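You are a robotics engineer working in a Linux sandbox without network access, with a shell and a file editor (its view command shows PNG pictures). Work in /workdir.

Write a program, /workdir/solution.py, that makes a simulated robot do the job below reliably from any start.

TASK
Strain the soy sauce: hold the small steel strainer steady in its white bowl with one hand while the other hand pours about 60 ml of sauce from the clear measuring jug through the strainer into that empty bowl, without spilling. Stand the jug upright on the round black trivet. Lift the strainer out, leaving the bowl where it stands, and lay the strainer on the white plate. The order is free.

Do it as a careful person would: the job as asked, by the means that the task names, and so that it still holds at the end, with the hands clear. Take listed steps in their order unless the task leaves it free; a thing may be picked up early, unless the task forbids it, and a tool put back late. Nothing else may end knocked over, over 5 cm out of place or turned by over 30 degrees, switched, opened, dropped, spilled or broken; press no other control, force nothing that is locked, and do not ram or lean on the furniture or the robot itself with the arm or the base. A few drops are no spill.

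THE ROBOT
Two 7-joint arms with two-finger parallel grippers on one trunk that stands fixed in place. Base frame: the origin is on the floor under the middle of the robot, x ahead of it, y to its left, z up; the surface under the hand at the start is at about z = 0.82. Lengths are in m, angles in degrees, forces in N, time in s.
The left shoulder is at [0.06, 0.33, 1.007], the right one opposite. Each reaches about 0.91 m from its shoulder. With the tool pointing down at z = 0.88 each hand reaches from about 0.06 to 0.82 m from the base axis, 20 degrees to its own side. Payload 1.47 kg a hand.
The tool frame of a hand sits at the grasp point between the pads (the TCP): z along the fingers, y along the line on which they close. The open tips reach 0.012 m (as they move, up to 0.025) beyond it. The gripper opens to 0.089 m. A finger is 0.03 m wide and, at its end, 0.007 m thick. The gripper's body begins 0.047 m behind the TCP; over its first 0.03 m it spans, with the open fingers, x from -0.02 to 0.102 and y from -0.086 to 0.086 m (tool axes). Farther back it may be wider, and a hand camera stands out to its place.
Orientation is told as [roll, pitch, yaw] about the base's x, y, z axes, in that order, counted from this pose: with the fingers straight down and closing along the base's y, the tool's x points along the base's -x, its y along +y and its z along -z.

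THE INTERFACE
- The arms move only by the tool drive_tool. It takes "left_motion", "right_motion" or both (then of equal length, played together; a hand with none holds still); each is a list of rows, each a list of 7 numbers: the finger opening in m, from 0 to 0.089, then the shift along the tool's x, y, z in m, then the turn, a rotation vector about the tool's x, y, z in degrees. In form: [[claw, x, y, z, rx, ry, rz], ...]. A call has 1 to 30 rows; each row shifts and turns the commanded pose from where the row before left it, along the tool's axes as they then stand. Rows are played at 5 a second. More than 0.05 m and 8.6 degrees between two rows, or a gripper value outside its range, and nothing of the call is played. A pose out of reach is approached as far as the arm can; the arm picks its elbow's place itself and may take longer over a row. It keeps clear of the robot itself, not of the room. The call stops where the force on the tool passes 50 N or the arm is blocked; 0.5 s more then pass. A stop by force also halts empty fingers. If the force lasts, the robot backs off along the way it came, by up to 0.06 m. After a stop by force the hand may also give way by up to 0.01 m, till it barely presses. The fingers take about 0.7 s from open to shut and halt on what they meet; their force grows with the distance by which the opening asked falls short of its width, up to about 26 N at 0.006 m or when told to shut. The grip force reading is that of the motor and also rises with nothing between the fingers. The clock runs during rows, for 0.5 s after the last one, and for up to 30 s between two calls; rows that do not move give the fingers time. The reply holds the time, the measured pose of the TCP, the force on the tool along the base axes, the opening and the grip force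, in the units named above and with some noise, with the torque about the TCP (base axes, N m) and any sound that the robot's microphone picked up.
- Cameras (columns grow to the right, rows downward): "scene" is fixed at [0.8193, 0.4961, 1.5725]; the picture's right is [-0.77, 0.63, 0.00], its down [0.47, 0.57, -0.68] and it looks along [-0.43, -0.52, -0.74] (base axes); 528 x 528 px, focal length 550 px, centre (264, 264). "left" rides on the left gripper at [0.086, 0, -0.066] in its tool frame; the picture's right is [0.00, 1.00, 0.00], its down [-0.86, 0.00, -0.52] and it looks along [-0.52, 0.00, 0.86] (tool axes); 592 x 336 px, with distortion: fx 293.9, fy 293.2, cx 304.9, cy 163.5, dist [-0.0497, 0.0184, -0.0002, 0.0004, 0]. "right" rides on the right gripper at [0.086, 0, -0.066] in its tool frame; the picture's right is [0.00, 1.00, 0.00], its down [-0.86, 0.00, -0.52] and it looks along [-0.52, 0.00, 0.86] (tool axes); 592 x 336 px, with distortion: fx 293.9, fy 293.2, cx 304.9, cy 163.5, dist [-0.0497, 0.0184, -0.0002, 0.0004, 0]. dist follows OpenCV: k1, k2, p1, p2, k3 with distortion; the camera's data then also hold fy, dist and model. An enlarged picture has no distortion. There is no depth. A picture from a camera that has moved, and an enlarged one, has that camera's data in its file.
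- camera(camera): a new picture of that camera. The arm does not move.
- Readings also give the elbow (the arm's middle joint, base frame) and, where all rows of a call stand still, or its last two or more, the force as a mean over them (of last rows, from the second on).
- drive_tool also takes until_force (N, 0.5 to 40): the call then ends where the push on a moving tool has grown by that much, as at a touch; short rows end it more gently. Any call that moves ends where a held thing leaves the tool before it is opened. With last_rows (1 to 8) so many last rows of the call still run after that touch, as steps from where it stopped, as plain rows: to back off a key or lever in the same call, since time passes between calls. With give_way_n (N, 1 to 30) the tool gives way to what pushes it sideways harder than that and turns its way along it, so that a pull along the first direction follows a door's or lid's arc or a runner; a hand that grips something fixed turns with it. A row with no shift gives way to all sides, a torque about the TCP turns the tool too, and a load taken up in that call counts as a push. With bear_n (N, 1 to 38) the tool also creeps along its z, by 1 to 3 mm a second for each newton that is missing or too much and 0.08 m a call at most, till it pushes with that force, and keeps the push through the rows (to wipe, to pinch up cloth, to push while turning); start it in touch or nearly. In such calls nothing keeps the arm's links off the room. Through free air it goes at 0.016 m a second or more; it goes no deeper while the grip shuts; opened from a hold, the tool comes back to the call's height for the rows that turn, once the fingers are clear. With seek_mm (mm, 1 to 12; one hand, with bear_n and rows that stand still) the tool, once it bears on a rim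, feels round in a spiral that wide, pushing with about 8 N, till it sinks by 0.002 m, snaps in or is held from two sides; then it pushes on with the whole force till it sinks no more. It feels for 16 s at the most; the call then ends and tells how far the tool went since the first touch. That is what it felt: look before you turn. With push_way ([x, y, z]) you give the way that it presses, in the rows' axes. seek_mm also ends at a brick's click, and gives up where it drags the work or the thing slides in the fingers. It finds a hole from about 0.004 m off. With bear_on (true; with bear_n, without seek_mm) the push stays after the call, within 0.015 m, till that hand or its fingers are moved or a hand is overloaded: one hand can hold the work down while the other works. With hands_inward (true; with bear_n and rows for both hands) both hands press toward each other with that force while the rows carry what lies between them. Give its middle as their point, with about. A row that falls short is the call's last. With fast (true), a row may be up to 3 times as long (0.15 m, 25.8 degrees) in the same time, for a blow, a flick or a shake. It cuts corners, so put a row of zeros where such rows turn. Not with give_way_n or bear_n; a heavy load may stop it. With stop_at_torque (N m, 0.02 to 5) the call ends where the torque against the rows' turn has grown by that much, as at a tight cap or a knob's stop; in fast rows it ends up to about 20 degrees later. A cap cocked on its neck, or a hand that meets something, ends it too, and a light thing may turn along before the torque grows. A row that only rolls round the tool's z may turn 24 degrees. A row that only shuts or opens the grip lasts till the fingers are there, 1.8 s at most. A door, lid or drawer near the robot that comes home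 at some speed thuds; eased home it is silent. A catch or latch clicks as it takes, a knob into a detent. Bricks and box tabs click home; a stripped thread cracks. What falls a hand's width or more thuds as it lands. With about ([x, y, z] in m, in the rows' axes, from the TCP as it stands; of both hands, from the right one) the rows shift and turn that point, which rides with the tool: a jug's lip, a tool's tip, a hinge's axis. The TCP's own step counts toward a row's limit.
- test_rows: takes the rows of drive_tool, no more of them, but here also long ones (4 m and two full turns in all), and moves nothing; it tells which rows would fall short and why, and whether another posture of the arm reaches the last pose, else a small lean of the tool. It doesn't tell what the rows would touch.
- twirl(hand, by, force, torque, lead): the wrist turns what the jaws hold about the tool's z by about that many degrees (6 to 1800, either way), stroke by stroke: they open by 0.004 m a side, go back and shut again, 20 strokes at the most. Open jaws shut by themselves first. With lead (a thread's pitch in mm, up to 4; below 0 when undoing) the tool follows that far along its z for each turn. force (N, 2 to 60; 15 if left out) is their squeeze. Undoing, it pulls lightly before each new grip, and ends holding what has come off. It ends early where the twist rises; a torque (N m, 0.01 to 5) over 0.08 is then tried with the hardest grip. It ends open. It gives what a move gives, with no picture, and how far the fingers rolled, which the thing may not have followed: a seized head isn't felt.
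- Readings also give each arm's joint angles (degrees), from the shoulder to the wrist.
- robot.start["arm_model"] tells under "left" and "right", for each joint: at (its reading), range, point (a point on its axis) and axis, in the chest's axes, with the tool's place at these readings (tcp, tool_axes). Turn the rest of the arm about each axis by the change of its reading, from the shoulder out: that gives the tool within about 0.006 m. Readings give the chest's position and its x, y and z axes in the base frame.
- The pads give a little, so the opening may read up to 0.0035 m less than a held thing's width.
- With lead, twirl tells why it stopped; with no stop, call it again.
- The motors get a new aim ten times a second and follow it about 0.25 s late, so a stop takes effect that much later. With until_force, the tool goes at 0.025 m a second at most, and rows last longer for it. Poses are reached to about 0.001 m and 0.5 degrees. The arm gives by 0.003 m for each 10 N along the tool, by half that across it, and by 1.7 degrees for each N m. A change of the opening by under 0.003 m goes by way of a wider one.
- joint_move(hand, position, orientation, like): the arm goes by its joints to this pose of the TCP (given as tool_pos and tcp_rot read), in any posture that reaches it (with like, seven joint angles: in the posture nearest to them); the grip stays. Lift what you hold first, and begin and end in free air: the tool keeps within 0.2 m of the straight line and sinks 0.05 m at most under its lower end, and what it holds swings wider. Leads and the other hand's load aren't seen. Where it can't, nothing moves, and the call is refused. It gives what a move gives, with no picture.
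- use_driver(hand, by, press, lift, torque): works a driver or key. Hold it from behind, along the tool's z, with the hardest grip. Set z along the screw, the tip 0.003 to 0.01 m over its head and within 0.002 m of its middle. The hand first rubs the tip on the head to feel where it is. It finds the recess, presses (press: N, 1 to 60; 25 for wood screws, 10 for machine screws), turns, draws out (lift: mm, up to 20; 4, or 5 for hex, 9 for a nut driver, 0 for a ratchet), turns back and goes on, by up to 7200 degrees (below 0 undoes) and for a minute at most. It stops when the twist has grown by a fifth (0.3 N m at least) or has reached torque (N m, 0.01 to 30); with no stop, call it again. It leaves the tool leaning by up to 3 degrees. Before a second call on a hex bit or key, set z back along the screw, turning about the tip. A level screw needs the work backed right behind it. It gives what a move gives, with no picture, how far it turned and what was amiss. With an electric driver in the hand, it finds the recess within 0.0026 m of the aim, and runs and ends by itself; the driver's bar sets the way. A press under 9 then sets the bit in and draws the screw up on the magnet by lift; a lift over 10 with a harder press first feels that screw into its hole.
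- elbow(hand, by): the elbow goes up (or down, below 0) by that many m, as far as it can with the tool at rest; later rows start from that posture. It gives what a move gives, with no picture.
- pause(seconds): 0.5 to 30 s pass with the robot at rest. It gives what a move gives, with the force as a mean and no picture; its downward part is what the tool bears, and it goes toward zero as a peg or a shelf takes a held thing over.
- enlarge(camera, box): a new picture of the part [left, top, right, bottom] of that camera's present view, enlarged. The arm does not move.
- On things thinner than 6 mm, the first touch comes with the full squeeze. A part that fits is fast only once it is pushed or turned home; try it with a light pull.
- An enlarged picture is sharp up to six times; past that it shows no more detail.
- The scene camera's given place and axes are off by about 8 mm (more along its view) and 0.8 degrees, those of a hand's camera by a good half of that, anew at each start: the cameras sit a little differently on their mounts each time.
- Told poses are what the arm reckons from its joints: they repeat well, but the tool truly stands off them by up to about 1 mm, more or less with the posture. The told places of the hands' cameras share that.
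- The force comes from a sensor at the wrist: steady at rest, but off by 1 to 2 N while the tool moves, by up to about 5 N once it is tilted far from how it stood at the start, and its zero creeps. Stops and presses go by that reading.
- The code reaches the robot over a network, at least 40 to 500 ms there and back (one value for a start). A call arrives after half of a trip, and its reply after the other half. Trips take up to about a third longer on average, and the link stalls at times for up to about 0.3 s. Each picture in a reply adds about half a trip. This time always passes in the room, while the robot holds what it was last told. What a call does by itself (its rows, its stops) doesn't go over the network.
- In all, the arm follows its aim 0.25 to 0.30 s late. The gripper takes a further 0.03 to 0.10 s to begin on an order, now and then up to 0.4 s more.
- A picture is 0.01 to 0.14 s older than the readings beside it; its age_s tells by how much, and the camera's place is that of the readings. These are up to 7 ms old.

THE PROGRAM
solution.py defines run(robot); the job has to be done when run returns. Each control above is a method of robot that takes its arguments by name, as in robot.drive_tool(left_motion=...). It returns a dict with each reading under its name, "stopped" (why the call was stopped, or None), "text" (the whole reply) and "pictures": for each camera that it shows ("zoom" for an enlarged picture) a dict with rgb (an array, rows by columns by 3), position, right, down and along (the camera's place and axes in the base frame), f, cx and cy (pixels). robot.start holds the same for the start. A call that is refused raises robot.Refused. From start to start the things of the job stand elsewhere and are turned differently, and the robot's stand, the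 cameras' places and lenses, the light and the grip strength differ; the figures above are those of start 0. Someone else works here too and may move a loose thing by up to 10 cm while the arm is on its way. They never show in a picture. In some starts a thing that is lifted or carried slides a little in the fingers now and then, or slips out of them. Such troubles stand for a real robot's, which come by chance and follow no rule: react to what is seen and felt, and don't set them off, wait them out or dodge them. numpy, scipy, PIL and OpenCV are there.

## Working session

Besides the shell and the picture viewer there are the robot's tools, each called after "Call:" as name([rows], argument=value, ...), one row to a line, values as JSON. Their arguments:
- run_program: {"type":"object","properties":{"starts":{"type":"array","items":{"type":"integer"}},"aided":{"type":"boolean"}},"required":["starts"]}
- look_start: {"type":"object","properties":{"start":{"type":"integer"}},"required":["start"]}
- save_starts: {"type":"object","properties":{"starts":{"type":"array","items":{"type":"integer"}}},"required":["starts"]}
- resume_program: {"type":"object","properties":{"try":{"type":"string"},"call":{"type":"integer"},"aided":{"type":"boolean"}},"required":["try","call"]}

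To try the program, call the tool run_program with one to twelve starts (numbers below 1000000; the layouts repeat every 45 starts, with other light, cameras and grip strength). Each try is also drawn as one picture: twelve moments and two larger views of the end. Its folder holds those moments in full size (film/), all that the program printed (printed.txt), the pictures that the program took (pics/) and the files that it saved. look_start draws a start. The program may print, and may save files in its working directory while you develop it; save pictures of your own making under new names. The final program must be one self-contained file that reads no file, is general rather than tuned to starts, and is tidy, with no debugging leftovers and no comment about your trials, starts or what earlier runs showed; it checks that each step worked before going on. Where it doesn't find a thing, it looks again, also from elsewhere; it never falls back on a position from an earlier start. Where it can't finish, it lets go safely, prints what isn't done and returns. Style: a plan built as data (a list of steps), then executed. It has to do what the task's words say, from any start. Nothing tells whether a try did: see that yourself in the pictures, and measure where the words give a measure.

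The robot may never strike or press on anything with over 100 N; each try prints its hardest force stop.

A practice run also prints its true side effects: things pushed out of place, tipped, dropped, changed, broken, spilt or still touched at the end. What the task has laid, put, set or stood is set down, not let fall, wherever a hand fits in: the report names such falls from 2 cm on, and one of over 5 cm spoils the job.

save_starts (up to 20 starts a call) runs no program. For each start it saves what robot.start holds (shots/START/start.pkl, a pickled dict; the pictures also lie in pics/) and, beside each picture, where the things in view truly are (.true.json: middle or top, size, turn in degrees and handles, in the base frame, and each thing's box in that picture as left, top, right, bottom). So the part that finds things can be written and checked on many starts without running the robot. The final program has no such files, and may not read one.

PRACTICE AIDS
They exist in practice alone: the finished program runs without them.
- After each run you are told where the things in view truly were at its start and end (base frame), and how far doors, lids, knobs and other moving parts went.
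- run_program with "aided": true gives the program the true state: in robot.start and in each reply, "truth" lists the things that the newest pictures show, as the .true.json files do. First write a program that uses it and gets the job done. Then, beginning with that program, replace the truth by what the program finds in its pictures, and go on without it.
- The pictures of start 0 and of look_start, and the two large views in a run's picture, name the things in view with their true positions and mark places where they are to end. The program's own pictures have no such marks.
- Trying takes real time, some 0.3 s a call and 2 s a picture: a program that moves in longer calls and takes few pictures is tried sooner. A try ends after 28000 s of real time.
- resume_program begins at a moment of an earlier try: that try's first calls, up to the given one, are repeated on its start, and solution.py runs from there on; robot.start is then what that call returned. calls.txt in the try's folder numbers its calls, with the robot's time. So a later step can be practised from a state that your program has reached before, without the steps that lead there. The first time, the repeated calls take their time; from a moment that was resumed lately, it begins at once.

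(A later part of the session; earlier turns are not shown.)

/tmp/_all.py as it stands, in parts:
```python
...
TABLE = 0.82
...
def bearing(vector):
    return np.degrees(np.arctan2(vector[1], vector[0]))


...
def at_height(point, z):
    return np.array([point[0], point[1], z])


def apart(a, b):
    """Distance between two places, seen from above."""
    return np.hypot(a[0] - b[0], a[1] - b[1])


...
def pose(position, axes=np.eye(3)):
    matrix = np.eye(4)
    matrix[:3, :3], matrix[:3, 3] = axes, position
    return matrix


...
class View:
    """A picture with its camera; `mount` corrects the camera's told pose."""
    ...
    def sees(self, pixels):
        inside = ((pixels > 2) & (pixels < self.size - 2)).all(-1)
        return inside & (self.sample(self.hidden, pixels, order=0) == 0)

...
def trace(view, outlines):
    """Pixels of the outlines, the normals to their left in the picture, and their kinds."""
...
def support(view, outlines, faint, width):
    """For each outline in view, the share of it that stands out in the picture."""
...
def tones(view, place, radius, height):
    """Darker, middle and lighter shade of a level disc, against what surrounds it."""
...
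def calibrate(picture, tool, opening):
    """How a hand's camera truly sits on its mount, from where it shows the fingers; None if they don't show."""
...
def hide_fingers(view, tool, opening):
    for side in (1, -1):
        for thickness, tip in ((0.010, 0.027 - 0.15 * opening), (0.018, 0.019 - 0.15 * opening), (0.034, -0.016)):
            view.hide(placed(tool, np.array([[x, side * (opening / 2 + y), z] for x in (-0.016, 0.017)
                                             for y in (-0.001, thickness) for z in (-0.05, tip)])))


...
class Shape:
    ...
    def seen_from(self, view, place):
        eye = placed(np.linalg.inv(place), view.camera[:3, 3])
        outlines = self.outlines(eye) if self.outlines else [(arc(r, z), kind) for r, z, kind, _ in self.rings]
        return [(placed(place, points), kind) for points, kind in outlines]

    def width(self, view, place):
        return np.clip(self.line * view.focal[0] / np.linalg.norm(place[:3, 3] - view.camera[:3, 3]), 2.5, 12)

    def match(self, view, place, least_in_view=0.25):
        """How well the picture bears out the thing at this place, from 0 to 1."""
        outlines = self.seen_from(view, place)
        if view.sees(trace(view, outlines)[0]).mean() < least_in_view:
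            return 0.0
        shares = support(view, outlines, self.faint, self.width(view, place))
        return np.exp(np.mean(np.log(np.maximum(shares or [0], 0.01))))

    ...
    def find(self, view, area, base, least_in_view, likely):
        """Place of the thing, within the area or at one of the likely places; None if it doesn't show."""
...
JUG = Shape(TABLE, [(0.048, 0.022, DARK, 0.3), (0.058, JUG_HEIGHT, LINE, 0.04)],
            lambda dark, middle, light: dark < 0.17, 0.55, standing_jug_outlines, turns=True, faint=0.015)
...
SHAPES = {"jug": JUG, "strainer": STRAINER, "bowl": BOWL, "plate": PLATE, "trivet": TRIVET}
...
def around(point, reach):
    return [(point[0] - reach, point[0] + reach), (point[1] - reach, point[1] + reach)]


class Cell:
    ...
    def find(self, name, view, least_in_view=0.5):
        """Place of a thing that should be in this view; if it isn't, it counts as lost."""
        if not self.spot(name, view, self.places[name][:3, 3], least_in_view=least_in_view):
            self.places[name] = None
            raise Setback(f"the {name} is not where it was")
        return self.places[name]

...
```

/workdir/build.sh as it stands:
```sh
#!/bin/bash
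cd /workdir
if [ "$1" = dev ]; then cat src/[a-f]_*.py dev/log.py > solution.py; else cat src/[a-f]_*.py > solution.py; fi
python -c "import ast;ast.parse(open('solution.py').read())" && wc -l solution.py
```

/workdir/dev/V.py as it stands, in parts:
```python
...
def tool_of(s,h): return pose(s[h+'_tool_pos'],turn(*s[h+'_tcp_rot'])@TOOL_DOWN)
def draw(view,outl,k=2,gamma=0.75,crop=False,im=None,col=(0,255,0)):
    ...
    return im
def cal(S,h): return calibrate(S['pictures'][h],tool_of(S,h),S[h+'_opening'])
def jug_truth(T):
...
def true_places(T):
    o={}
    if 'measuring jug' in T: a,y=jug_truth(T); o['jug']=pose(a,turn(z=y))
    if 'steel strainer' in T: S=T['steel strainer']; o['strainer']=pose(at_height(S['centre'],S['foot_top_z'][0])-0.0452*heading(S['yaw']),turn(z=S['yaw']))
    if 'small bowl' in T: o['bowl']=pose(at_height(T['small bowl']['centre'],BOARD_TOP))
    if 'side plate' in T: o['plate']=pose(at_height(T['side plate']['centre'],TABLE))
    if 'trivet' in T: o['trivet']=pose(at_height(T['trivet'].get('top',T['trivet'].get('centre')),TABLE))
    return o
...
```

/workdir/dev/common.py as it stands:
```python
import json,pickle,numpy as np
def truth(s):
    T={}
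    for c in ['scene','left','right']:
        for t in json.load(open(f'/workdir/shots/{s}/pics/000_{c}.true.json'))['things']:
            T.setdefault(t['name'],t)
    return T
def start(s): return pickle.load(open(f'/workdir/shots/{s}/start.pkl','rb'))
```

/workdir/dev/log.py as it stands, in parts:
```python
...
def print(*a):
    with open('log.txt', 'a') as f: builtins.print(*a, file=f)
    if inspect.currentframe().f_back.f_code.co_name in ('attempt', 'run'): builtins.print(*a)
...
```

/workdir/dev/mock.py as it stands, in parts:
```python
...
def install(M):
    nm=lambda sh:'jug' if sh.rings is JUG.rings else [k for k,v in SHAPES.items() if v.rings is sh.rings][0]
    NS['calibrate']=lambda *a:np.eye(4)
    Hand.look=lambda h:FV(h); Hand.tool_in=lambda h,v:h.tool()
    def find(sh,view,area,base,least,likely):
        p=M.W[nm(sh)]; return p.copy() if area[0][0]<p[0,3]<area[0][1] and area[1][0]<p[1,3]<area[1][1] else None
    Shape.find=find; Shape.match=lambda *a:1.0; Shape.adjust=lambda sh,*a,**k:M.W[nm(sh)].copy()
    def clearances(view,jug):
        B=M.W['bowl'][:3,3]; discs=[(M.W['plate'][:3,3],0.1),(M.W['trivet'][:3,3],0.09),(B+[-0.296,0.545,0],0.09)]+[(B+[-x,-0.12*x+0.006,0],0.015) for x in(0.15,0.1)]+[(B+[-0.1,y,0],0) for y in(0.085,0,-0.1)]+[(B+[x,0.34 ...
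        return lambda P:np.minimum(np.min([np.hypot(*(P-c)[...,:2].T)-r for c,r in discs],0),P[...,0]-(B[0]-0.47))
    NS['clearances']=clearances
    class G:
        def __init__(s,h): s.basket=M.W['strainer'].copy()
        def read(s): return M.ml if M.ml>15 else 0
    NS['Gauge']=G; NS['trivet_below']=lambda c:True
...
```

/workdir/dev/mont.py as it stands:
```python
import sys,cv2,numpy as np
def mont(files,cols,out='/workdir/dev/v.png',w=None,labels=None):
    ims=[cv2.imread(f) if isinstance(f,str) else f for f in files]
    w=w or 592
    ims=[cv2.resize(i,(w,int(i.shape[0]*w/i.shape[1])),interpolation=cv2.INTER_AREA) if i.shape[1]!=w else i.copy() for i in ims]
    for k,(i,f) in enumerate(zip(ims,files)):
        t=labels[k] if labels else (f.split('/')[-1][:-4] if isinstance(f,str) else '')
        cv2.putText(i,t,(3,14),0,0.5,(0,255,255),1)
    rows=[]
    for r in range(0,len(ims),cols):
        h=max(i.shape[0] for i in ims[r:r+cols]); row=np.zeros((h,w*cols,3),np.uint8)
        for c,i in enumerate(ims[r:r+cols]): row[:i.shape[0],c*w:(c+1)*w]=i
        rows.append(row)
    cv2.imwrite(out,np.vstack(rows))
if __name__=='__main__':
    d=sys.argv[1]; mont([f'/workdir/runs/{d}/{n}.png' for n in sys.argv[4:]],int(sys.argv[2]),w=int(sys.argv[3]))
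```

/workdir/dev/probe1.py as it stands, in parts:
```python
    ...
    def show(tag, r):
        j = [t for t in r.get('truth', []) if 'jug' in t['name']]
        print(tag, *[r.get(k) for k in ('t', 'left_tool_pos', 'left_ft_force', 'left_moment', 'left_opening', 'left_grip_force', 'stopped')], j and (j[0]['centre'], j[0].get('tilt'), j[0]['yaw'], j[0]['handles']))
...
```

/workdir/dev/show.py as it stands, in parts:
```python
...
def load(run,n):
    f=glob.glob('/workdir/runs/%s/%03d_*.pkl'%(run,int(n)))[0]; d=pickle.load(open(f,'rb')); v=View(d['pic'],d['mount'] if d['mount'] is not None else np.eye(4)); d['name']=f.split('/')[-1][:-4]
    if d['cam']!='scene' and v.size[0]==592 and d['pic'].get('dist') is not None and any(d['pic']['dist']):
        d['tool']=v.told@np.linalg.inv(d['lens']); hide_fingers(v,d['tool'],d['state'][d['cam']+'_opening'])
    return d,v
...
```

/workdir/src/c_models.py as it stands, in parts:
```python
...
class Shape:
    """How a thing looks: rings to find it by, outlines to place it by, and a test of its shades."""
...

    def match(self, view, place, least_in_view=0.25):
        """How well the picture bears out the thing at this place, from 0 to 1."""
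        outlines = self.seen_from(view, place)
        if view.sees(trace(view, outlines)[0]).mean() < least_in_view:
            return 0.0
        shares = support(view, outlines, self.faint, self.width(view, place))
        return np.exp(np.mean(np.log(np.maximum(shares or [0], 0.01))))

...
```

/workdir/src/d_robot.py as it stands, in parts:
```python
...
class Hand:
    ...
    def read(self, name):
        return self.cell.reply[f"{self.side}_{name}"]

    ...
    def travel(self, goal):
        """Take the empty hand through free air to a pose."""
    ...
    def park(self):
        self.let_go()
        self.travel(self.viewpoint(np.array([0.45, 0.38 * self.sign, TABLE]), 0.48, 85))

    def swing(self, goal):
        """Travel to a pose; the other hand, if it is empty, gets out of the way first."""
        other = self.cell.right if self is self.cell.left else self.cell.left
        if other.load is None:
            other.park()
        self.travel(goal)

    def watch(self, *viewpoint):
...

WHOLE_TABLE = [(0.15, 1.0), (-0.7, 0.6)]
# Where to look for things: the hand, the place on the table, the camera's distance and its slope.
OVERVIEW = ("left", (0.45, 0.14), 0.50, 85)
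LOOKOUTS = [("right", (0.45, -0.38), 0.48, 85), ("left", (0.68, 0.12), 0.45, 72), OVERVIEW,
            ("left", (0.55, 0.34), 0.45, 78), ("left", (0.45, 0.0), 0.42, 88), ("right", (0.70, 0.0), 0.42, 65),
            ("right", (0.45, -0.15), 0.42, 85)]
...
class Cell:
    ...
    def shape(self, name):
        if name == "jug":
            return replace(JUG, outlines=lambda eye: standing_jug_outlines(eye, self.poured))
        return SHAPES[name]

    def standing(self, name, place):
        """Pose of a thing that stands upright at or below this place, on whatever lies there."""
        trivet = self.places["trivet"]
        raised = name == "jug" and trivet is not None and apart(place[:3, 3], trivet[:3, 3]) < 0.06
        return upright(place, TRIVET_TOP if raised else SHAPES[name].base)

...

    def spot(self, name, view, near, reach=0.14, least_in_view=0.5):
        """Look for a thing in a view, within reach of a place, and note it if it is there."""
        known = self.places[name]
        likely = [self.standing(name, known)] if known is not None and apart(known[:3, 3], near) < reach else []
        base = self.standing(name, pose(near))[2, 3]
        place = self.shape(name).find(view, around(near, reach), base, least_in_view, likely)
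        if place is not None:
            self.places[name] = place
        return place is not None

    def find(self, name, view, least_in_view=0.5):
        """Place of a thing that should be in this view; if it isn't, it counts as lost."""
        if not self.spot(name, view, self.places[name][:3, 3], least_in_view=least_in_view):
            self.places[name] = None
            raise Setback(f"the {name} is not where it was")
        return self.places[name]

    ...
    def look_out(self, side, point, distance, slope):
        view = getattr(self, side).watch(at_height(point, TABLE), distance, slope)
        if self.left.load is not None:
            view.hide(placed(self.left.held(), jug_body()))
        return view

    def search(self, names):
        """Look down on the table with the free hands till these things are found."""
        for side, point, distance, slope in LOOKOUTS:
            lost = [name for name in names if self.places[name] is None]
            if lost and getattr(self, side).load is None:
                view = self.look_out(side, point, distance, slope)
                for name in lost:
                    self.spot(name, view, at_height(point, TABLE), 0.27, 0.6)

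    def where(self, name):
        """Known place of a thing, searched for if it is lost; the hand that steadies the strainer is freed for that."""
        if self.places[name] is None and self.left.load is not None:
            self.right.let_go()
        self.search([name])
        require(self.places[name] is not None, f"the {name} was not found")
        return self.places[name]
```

```bash
cd /workdir/dev; cat > t14.py <<'E'
from V import *
def pic(d,n):
    p=json.load(open(f'{d}/{n}.json')); p['rgb']=cv2.imread(f'{d}/{n}.png')[:,:,::-1]; return p
d='/workdir/runs/023_start111/pics'
p0=pic(d,'000_right'); v0=View(p0)
lens=np.linalg.inv(tool_of(start(0),'right'))@View(start(0)['pictures']['right']).told
tool0=v0.told@np.linalg.inv(lens); m=calibrate(p0,tool0,0.0889)
v=View(pic(d,'004_right'),m); hide_fingers(v,v.told@np.linalg.inv(lens),0.0887)
p=replace(JUG,enough=0.3).find(v,around([0.45,-0.38],0.27),TABLE,0.6,[])
print(p[:3,3],bearing(p[:3,0]),JUG.match(v,p,0.6),support(v,JUG.seen_from(v,p),JUG.faint,JUG.width(v,p)),tones(v,pose(p[:3,3]),0.048,0.022))
cv2.imwrite('v.png',draw(v,JUG.seen_from(v,p)))
E
python t14.py; cd ..; grep -h -A12 "_search.look_out$" runs/0{14,16,17,18,22,24}*/log.txt | grep -E "match|look_out$" | awk '/look_out/{w=$1} /match/{gsub(/[][]/," "); e=sqrt($13*$13+$14*$14); if($3>0) print $2, (e>40?"FALSE":"true"), $3}' | sort -k1,2 -k3n | awk '{k=$1" "$2; a[k]=a[k]" "$3} END{for(k in a){n=split(a[k],b," "); s=""; if(k~/FALSE/){for(i=n;i>n-16&&i>0;i-=2)s=s" "b[i]} else {for(i=1;i<24&&i<=n;i+=2)s=s" "b[i]}; print k,n,":",s}}' | sort
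```

```text
[ 0.2577 -0.2779  0.82  ] -85.41138028656432 0.6038756212516251 [np.float64(0.75), np.float64(0.48936170212765956), np.float64(0.6)] [0.1459 0.3813 1.471 ]
bowl FALSE 4 :  0.27 0.23
bowl true 45 :  0.68 0.77 0.82 0.83 0.87 0.87 0.88 0.88 0.88 0.88 0.90 0.90
jug FALSE 19 :  0.52 0.46 0.45 0.44 0.44 0.44 0.43 0.41
jug true 123 :  0.57 0.64 0.67 0.68 0.69 0.74 0.74 0.75 0.76 0.77 0.77 0.77
plate FALSE 4 :  0.25 0.20
plate true 45 :  0.89 0.89 0.91 0.93 0.93 0.94 0.98 1.00 1.00 1.00 1.00 1.00
trivet FALSE 9 :  0.61 0.40 0.38 0.31 0.20
trivet true 45 :  0.87 0.90 0.90 0.92 0.93 0.93 0.93 0.95 0.95 0.95 0.95 0.96
```

View /workdir/dev/v.png

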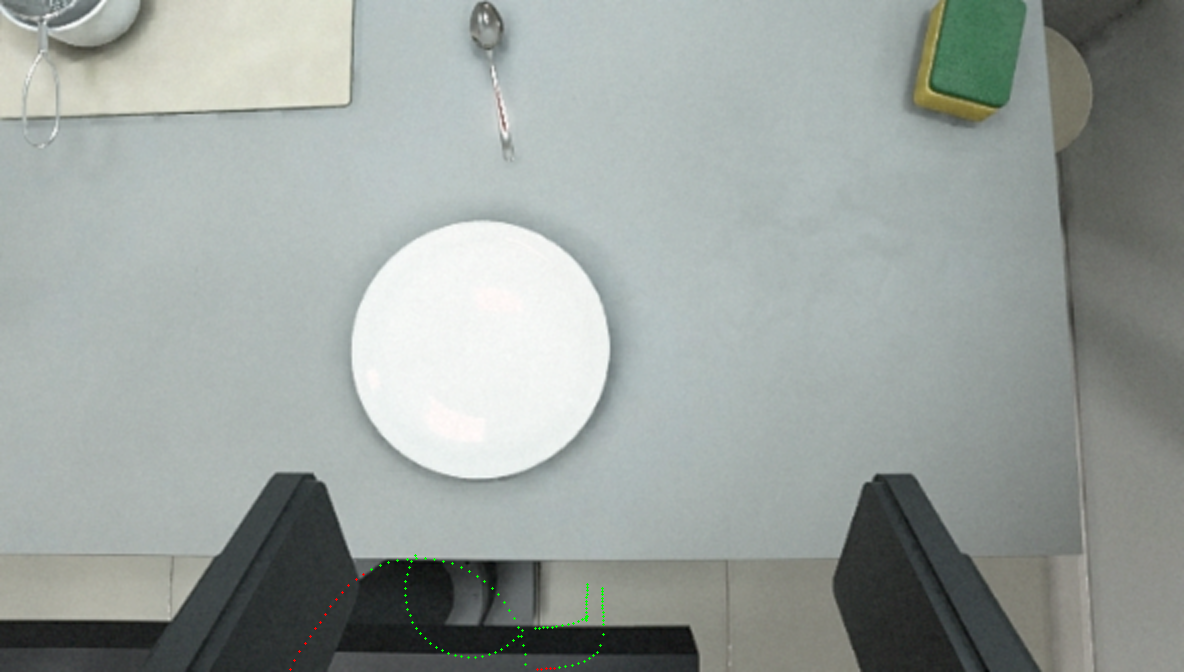

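```bash
cd /workdir; grep -B6 "match trivet 0.61" runs/0{14,16,17,18,22,24}*/log.txt | grep -E "look_out$|trivet" | cut -c1-170; echo; for n in trivet bowl plate jug strainer; do echo -n "$n by use: "; cat runs/0{14,16,17,18,22,24}*/log.txt | awk -v n=$n '/^[0-9]+_[lr]_/{split($1,a,"_"); w=$1; sub(/^[0-9]+_[lr]_/,"",w); gsub(/.*\./,"",w)} $1=="match"&&$2==n{gsub(/[][]/," "); e=sqrt($13*$13+$14*$14); if(e<25&&$3>0&&(!(w in m)||$3<m[w]))m[w]=$3} END{for(k in m)printf "%s %.2f; ",k,m[k]; print ""}'; done
```

```text
runs/022_start41/log.txt-003_r_search.look_out
runs/022_start41/log.txt:        match trivet 0.61 [ 0.2479 -0.2027  0.82  ] yaw 0.0 lean 0.0 err mm [-512.1 -366.7    0. ] yaw 0.0

trivet by use: look_out 0.67; jug_stands 0.69; 
bowl by use: look_out 0.68; sight_strainer 0.58; 
plate by use: look_out 0.89; sight_strainer 0.80; sight_plate 0.54; 
jug by use: regard_jug 0.11; look_out 0.57; jug_stands 0.68; sight_jug 0.68; slide_jug 0.59; take_jug 0.53; 
strainer by use:  0.69; lay_strainer 0.29; sight_strainer 0.28; pour 0.69; take_strainer 0.38; 
```

```bash
cd /workdir; python - <<'E'
def sub(p,old,new):
    s=open(p).read(); assert s.count(old)==1,(p,old,s.count(old)); open(p,'w').write(s.replace(old,new))
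d='src/d_robot.py'
s=open(d).read()
old=s[s.index('    def search(self'):s.index('    def where(self')]
new='''    def search(self, names):
        """Look down on the table with the free hands till these things show whole and clearly; the best finds count."""
        merits = {name: 0.0 for name in names if self.places[name] is None}
        for side, point, distance, slope in LOOKOUTS:
            doubtful = [name for name in merits if merits[name] < CLEARLY]
            if not doubtful or getattr(self, side).load is not None:
                continue
            view = self.look_out(side, point, distance, slope)
            for name in doubtful:
                place = self.seek(name, view, at_height(point, TABLE), 0.27, 0.6)
                if place is not None:
                    merit = np.mean([self.shape(name).match(view, place, share) for share in (0.6, 0.85)])
                    if merit > merits[name]:
                        merits[name], self.places[name] = merit, place

'''
s=s.replace(old,new)
old=s[s.index('    def spot(self'):s.index('    def find(self, name')]
new='''    def seek(self, name, view, near, reach, least_in_view):
        """Place of a thing in a view, within reach of a point; None if it doesn't show."""
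        known = self.places[name]
        likely = [self.standing(name, known)] if known is not None and apart(known[:3, 3], near) < reach else []
        base = self.standing(name, pose(near))[2, 3]
        return self.shape(name).find(view, around(near, reach), base, least_in_view, likely)

    def spot(self, name, view, near, reach=0.14, least_in_view=0.5):
        """Note the place of a thing, if it shows near a point."""
        place = self.seek(name, view, near, reach, least_in_view)
        if place is not None:
            self.places[name] = place
        return place is not None

'''
s=s.replace(old,new)
s=s.replace('''WHOLE_TABLE = [(0.15, 1.0), (-0.7, 0.6)]
''','''WHOLE_TABLE = [(0.15, 1.0), (-0.7, 0.6)]
CLEARLY = 0.68
''')
open(d,'w').write(s)
sub(d,'''        """Travel to a pose; the other hand, if it is empty, gets out of the way first."""
        other = self.cell.right if self is self.cell.left else self.cell.left
        if other.load is None:
            other.park()
        self.travel(goal)
''','''        """Travel to a pose, by way of the parking place if need be; the other hand, if empty, gets out of the way."""
        other = self.cell.right if self is self.cell.left else self.cell.left
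        if other.load is None:
            other.park()
        try:
            self.travel(goal)
        except Setback:
            self.park()
            self.travel(goal)
''')
E
cd dev; sed -n 1,25p show.py | head -30; cat > t15.py <<'E'
from show import *
import os
from multiprocessing import Pool
def one(r):
    out=[]; best={}
    for f in sorted(glob.glob(f'/workdir/runs/{r}/00[0-9]_*look_out.pkl'))[:3]:
        n=int(os.path.basename(f)[:3]); d,v=load(r,n); P=true_places(d['T'])
        pt=LOOKOUTS[len(out)][1]; row=[]
        for name in ('plate','bowl','trivet','jug'):
            sh=SHAPES[name]; p=sh.find(v,around(pt,0.27),sh.base,0.6,[])
            if p is not None:
                m=np.mean([sh.match(v,p,s) for s in (0.6,0.85)]); ok=name in P and apart(P[name][:3,3],p[:3,3])<0.04
                if not ok: row.append('FALSE %s %.2f'%(name,m))
                else: best[name]=max(best.get(name,0),m)
        out.append(row)
    return r,[x for row in out for x in row],{k:round(best.get(k,0),2) for k in ('plate','bowl','trivet','jug') if best.get(k,0)<0.7}
R=[os.path.basename(x) for x in sorted(glob.glob('/workdir/runs/01[4678]_*')+glob.glob('/workdir/runs/02[24]_*'))]
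with Pool(4) as p:
    for r in p.imap(one,R):
        if r[1] or r[2]: print(r)
print(len(R))
E
timeout 550 python t15.py
```

```text
from V import *
def load(run,n):
    f=glob.glob('/workdir/runs/%s/%03d_*.pkl'%(run,int(n)))[0]; d=pickle.load(open(f,'rb')); v=View(d['pic'],d['mount'] if d['mount'] is not None else np.eye(4)); d['name']=f.split('/')[-1][:-4]
    if d['cam']!='scene' and v.size[0]==592 and d['pic'].get('dist') is not None and any(d['pic']['dist']):
        d['tool']=v.told@np.linalg.inv(d['lens']); hide_fingers(v,d['tool'],d['state'][d['cam']+'_opening'])
    return d,v
def rn(r): return [x.split('/')[-1] for x in glob.glob('/workdir/runs/'+r.replace('/','_start'))][0]
if __name__=='__main__':
    # show.py cols width run:n[:thing] ...
    ims=[];lab=[]
    for a in sys.argv[3:]:
        p=a.split(':'); d,v=load(rn(p[0]),p[1]); o=[]
        if len(p)>2:
            P=true_places(d['T'])[p[2]]; sh=SHAPES[p[2]]; o=sh.seen_from(v,P); print(a,'support',np.round(support(v,o,sh.faint,sh.width(v,P)),2))
        ims.append(draw(v,o)); lab.append(p[0]+' '+d['name'])
    mont(ims,int(sys.argv[1]),w=int(sys.argv[2]),labels=lab)
('014_start11', [], {'jug': 0})
('014_start15', [], {'plate': np.float64(0.49), 'jug': np.float64(0.42)})
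('014_start16', [], {'plate': np.float64(0.5), 'jug': np.float64(0.35)})
('014_start4', [], {'plate': np.float64(0.5)})
('016_start11', [], {'jug': np.float64(0.57)})
('016_start19', [], {'plate': np.float64(0.47), 'jug': np.float64(0.68)})
('016_start20', [], {'plate': np.float64(0.5)})
('016_start23', [], {'bowl': np.float64(0.68)})
('016_start27', [], {'plate': np.float64(0.5)})
('016_start28', [], {'jug': 0})
('017_start31', [], {'plate': np.float64(0.5), 'jug': np.float64(0.41)})
('017_start32', [], {'plate': np.float64(0.5)})
('017_start33', [], {'plate': np.float64(0.44)})
('017_start34', [], {'plate': np.float64(0.5)})
('018_start33', [], {'plate': np.float64(0.44)})
('018_start34', [], {'plate': np.float64(0.5)})
('018_start37', [], {'jug': np.float64(0.46)})
('022_start34', [], {'plate': np.float64(0.5)})
('022_start39', [], {'plate': np.float64(0.5)})
('022_start42', [], {'plate': np.float64(0.46)})
35
```

```bash
cd /workdir; python - <<'E'
def sub(p,old,new):
    s=open(p).read(); assert s.count(old)==1,(p,old,s.count(old)); open(p,'w').write(s.replace(old,new))
sub('src/c_models.py','''    def match(self, view, place, least_in_view=0.25):
        """How well the picture bears out the thing at this place, from 0 to 1."""
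        outlines = self.seen_from(view, place)
        if view.sees(trace(view, outlines)[0]).mean() < least_in_view:
            return 0.0
        shares = support(view, outlines, self.faint, self.width(view, place))
''','''    def in_view(self, view, place):
        return view.sees(trace(view, self.seen_from(view, place))[0]).mean()

    def match(self, view, place, least_in_view=0.25):
        """How well the picture bears out the thing at this place, from 0 to 1."""
        if self.in_view(view, place) < least_in_view:
            return 0.0
        shares = support(view, self.seen_from(view, place), self.faint, self.width(view, place))
''')
sub('src/d_robot.py','''                place = self.seek(name, view, at_height(point, TABLE), 0.27, 0.6)
                if place is not None:
                    merit = np.mean([self.shape(name).match(view, place, share) for share in (0.6, 0.85)])
                    if merit > merits[name]:
                        merits[name], self.places[name] = merit, place
''','''                shape, place = self.shape(name), self.seek(name, view, at_height(point, TABLE), 0.27, 0.6)
                merit = 0 if place is None else shape.match(view, place) * np.sqrt(shape.in_view(view, place))
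                if merit > merits[name]:
                    merits[name], self.places[name] = merit, place
''')
sub('src/d_robot.py','till these things show whole and clearly; the best finds count.','till these things show clearly; the best finds count.')
sub('dev/t15.py','np.mean([sh.match(v,p,s) for s in (0.6,0.85)])','sh.match(v,p)*sh.in_view(v,p)**0.5')
sub('dev/t15.py',"if r[1] or r[2]: print(r)","if r[1] or r[2]: print(r[0],r[1],{k:float(v) for k,v in r[2].items()})")
sub('dev/mock.py',"Shape.match=lambda *a:1.0;","Shape.match=Shape.in_view=lambda *a:1.0;")
E
cd dev; timeout 550 python t15.py; echo 'print(JUG.in_view(v,p))' >> t14.py; python t14.py; python mock.py 0,3
```

```text
014_start11 [] {'jug': 0.0}
014_start16 [] {'jug': 0.65}
014_start4 [] {'jug': 0.69}
016_start11 [] {'jug': 0.54}
016_start19 [] {'jug': 0.68}
016_start23 [] {'bowl': 0.68}
016_start28 [] {'jug': 0.0}
017_start31 [] {'jug': 0.7}
35
[ 0.2577 -0.2779  0.82  ] -85.41138028656432 0.6038756212516251 [np.float64(0.75), np.float64(0.48936170212765956), np.float64(0.6)] [0.1459 0.3813 1.471 ]
0.643312101910828
0 t 174 lpole=0.11@take_jug:847 rpole=0.13@lay_strainer:988
1 t 172 lsink=-0.03@take_jug:845 lpole=0.12@take_jug:845
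2 t 196 lsink=-0.02@take_jug:845 lpole=0.10@take_jug:845
```

```bash
cd /workdir; python - <<'E'
import cv2,numpy as np
ims=[]
for n in range(100,111):
    f=cv2.imread(f'runs/023_start{n}/film.png'); a=f[600:1000,120:520].copy(); cv2.putText(a,str(n),(5,25),0,0.8,(0,0,255),2); ims.append(a)
ims.append(np.zeros_like(ims[0]))
cv2.imwrite('dev/v.png',np.vstack([np.hstack(ims[i:i+4]) for i in (0,4,8)]))
E
cat runs/023_start104/calls.txt | tail -45 | tr '\n' ';'; ls runs/023_start104/pics/*.png | tail -14
```

```text
98 150.3 s camera;99 154.8 s drive_tool;100 156.5 s pause;101 157.9 s drive_tool;102 160.0 s drive_tool;103 162.7 s joint_move;104 164.1 s drive_tool;105 164.2 s camera;106 166.7 s drive_tool;107 166.9 s camera;108 170.1 s drive_tool;109 170.2 s camera;110 173.5 s drive_tool;111 174.8 s drive_tool;112 178.0 s drive_tool;113 180.6 s pause;114 180.8 s camera;115 182.1 s drive_tool;116 184.7 s drive_tool;117 186.4 s pause;118 187.7 s drive_tool;119 189.9 s drive_tool;120 191.2 s drive_tool;121 191.4 s camera;122 194.3 s drive_tool;123 194.5 s camera;124 198.0 s drive_tool;125 198.2 s camera;126 203.2 s drive_tool;127 204.6 s drive_tool;128 207.9 s drive_tool;129 210.6 s pause;130 210.8 s camera;131 214.0 s drive_tool;132 216.1 s drive_tool;133 218.7 s drive_tool;134 218.8 s camera;135 221.9 s drive_tool;136 222.1 s camera;137 229.1 s drive_tool;138 231.7 s drive_tool;139 232.8 s drive_tool;140 235.4 s drive_tool;141 236.7 s drive_tool;142 236.9 s camera;runs/023_start104/pics/106_right.png
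runs/023_start104/pics/107_left.png
runs/023_start104/pics/118_left.png
runs/023_start104/pics/126_right.png
runs/023_start104/pics/129_right.png
runs/023_start104/pics/131_right.png
runs/023_start104/pics/137_right.png
runs/023_start104/pics/145_right.png
runs/023_start104/pics/147_right.png
runs/023_start104/pics/150_right.png
runs/023_start104/pics/156_right.png
runs/023_start104/pics/160_right.png
runs/023_start104/pics/163_right.png
runs/023_start104/pics/170_right.png
```

View /workdir/dev/v.png

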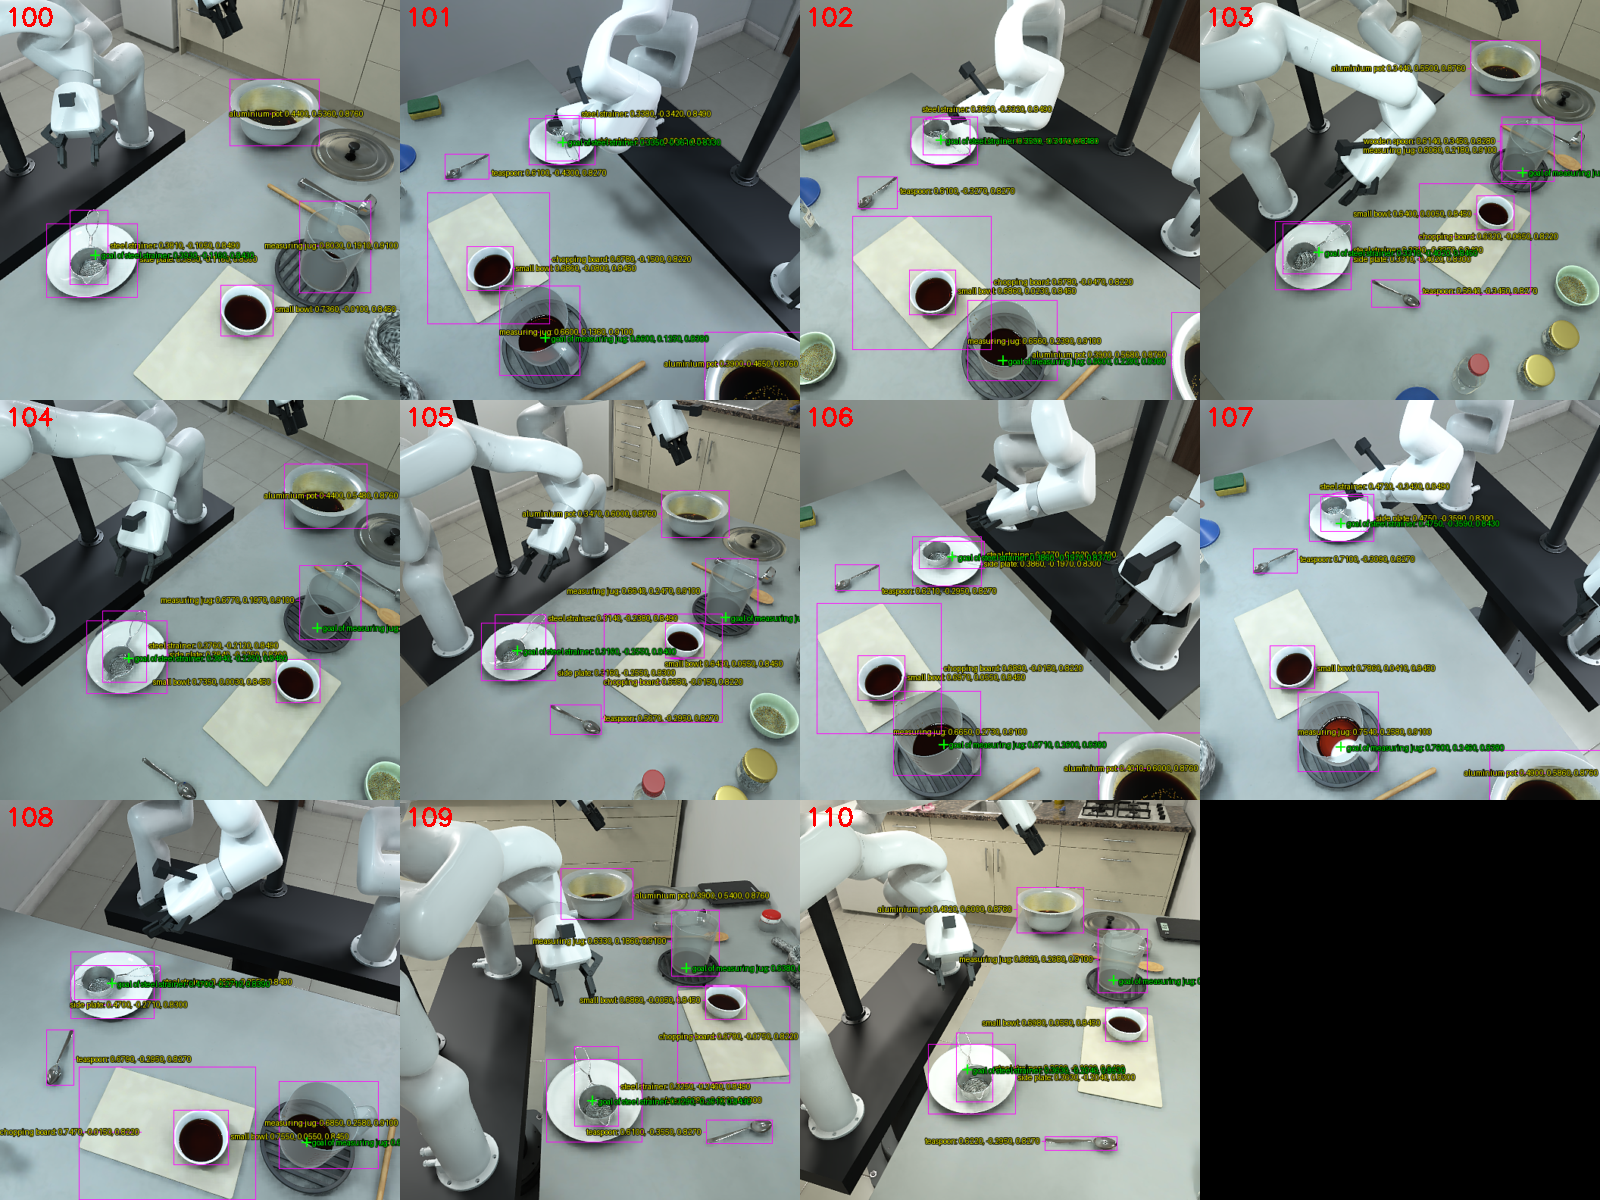

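```bash
cd /workdir; python - <<'E'
import cv2,numpy as np
ims=[]
for n in (126,129,131,137,145,147,150,156,160):
    a=cv2.imread(f'runs/023_start104/pics/{n}_right.png'); a=cv2.resize(a,(500,284)); cv2.putText(a,str(n),(5,25),0,0.8,(0,0,255),2); ims.append(a)
cv2.imwrite('dev/v.png',np.vstack([np.hstack(ims[i:i+3]) for i in (0,3,6)]))
E
```

```text
(no output)
```

View /workdir/dev/v.png

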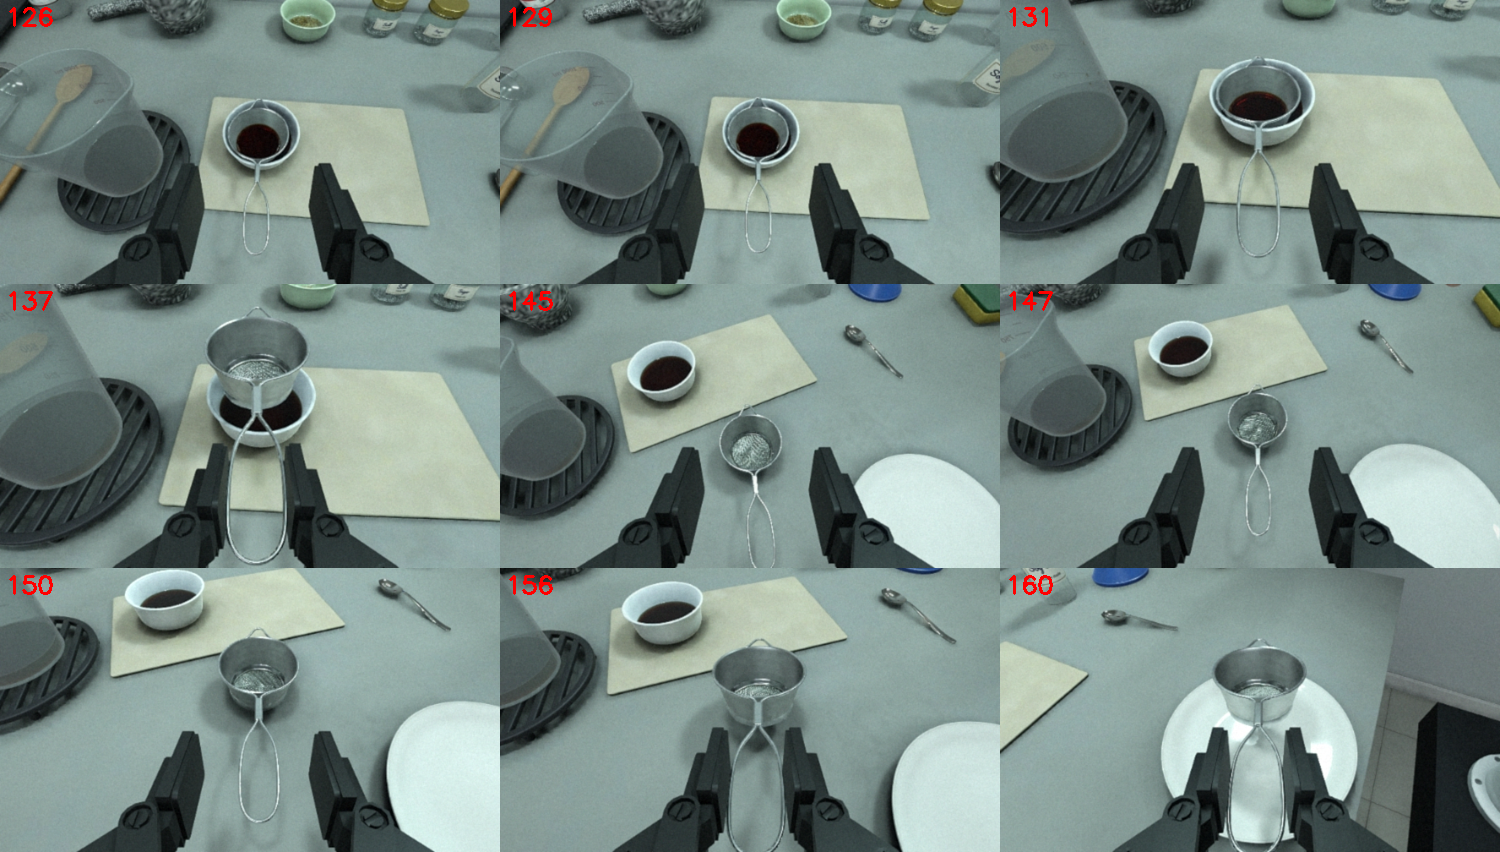

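```bash
cd /workdir; ./build.sh; awk 'length>120{print FILENAME": "FNR}' solution.py; rm -rf src_bak_025; cp -r src src_bak_025; md5sum solution.py
```

```text
1143 solution.py
2b4cdb322f4a5dd3ae08e0313218fd3e  solution.py
```

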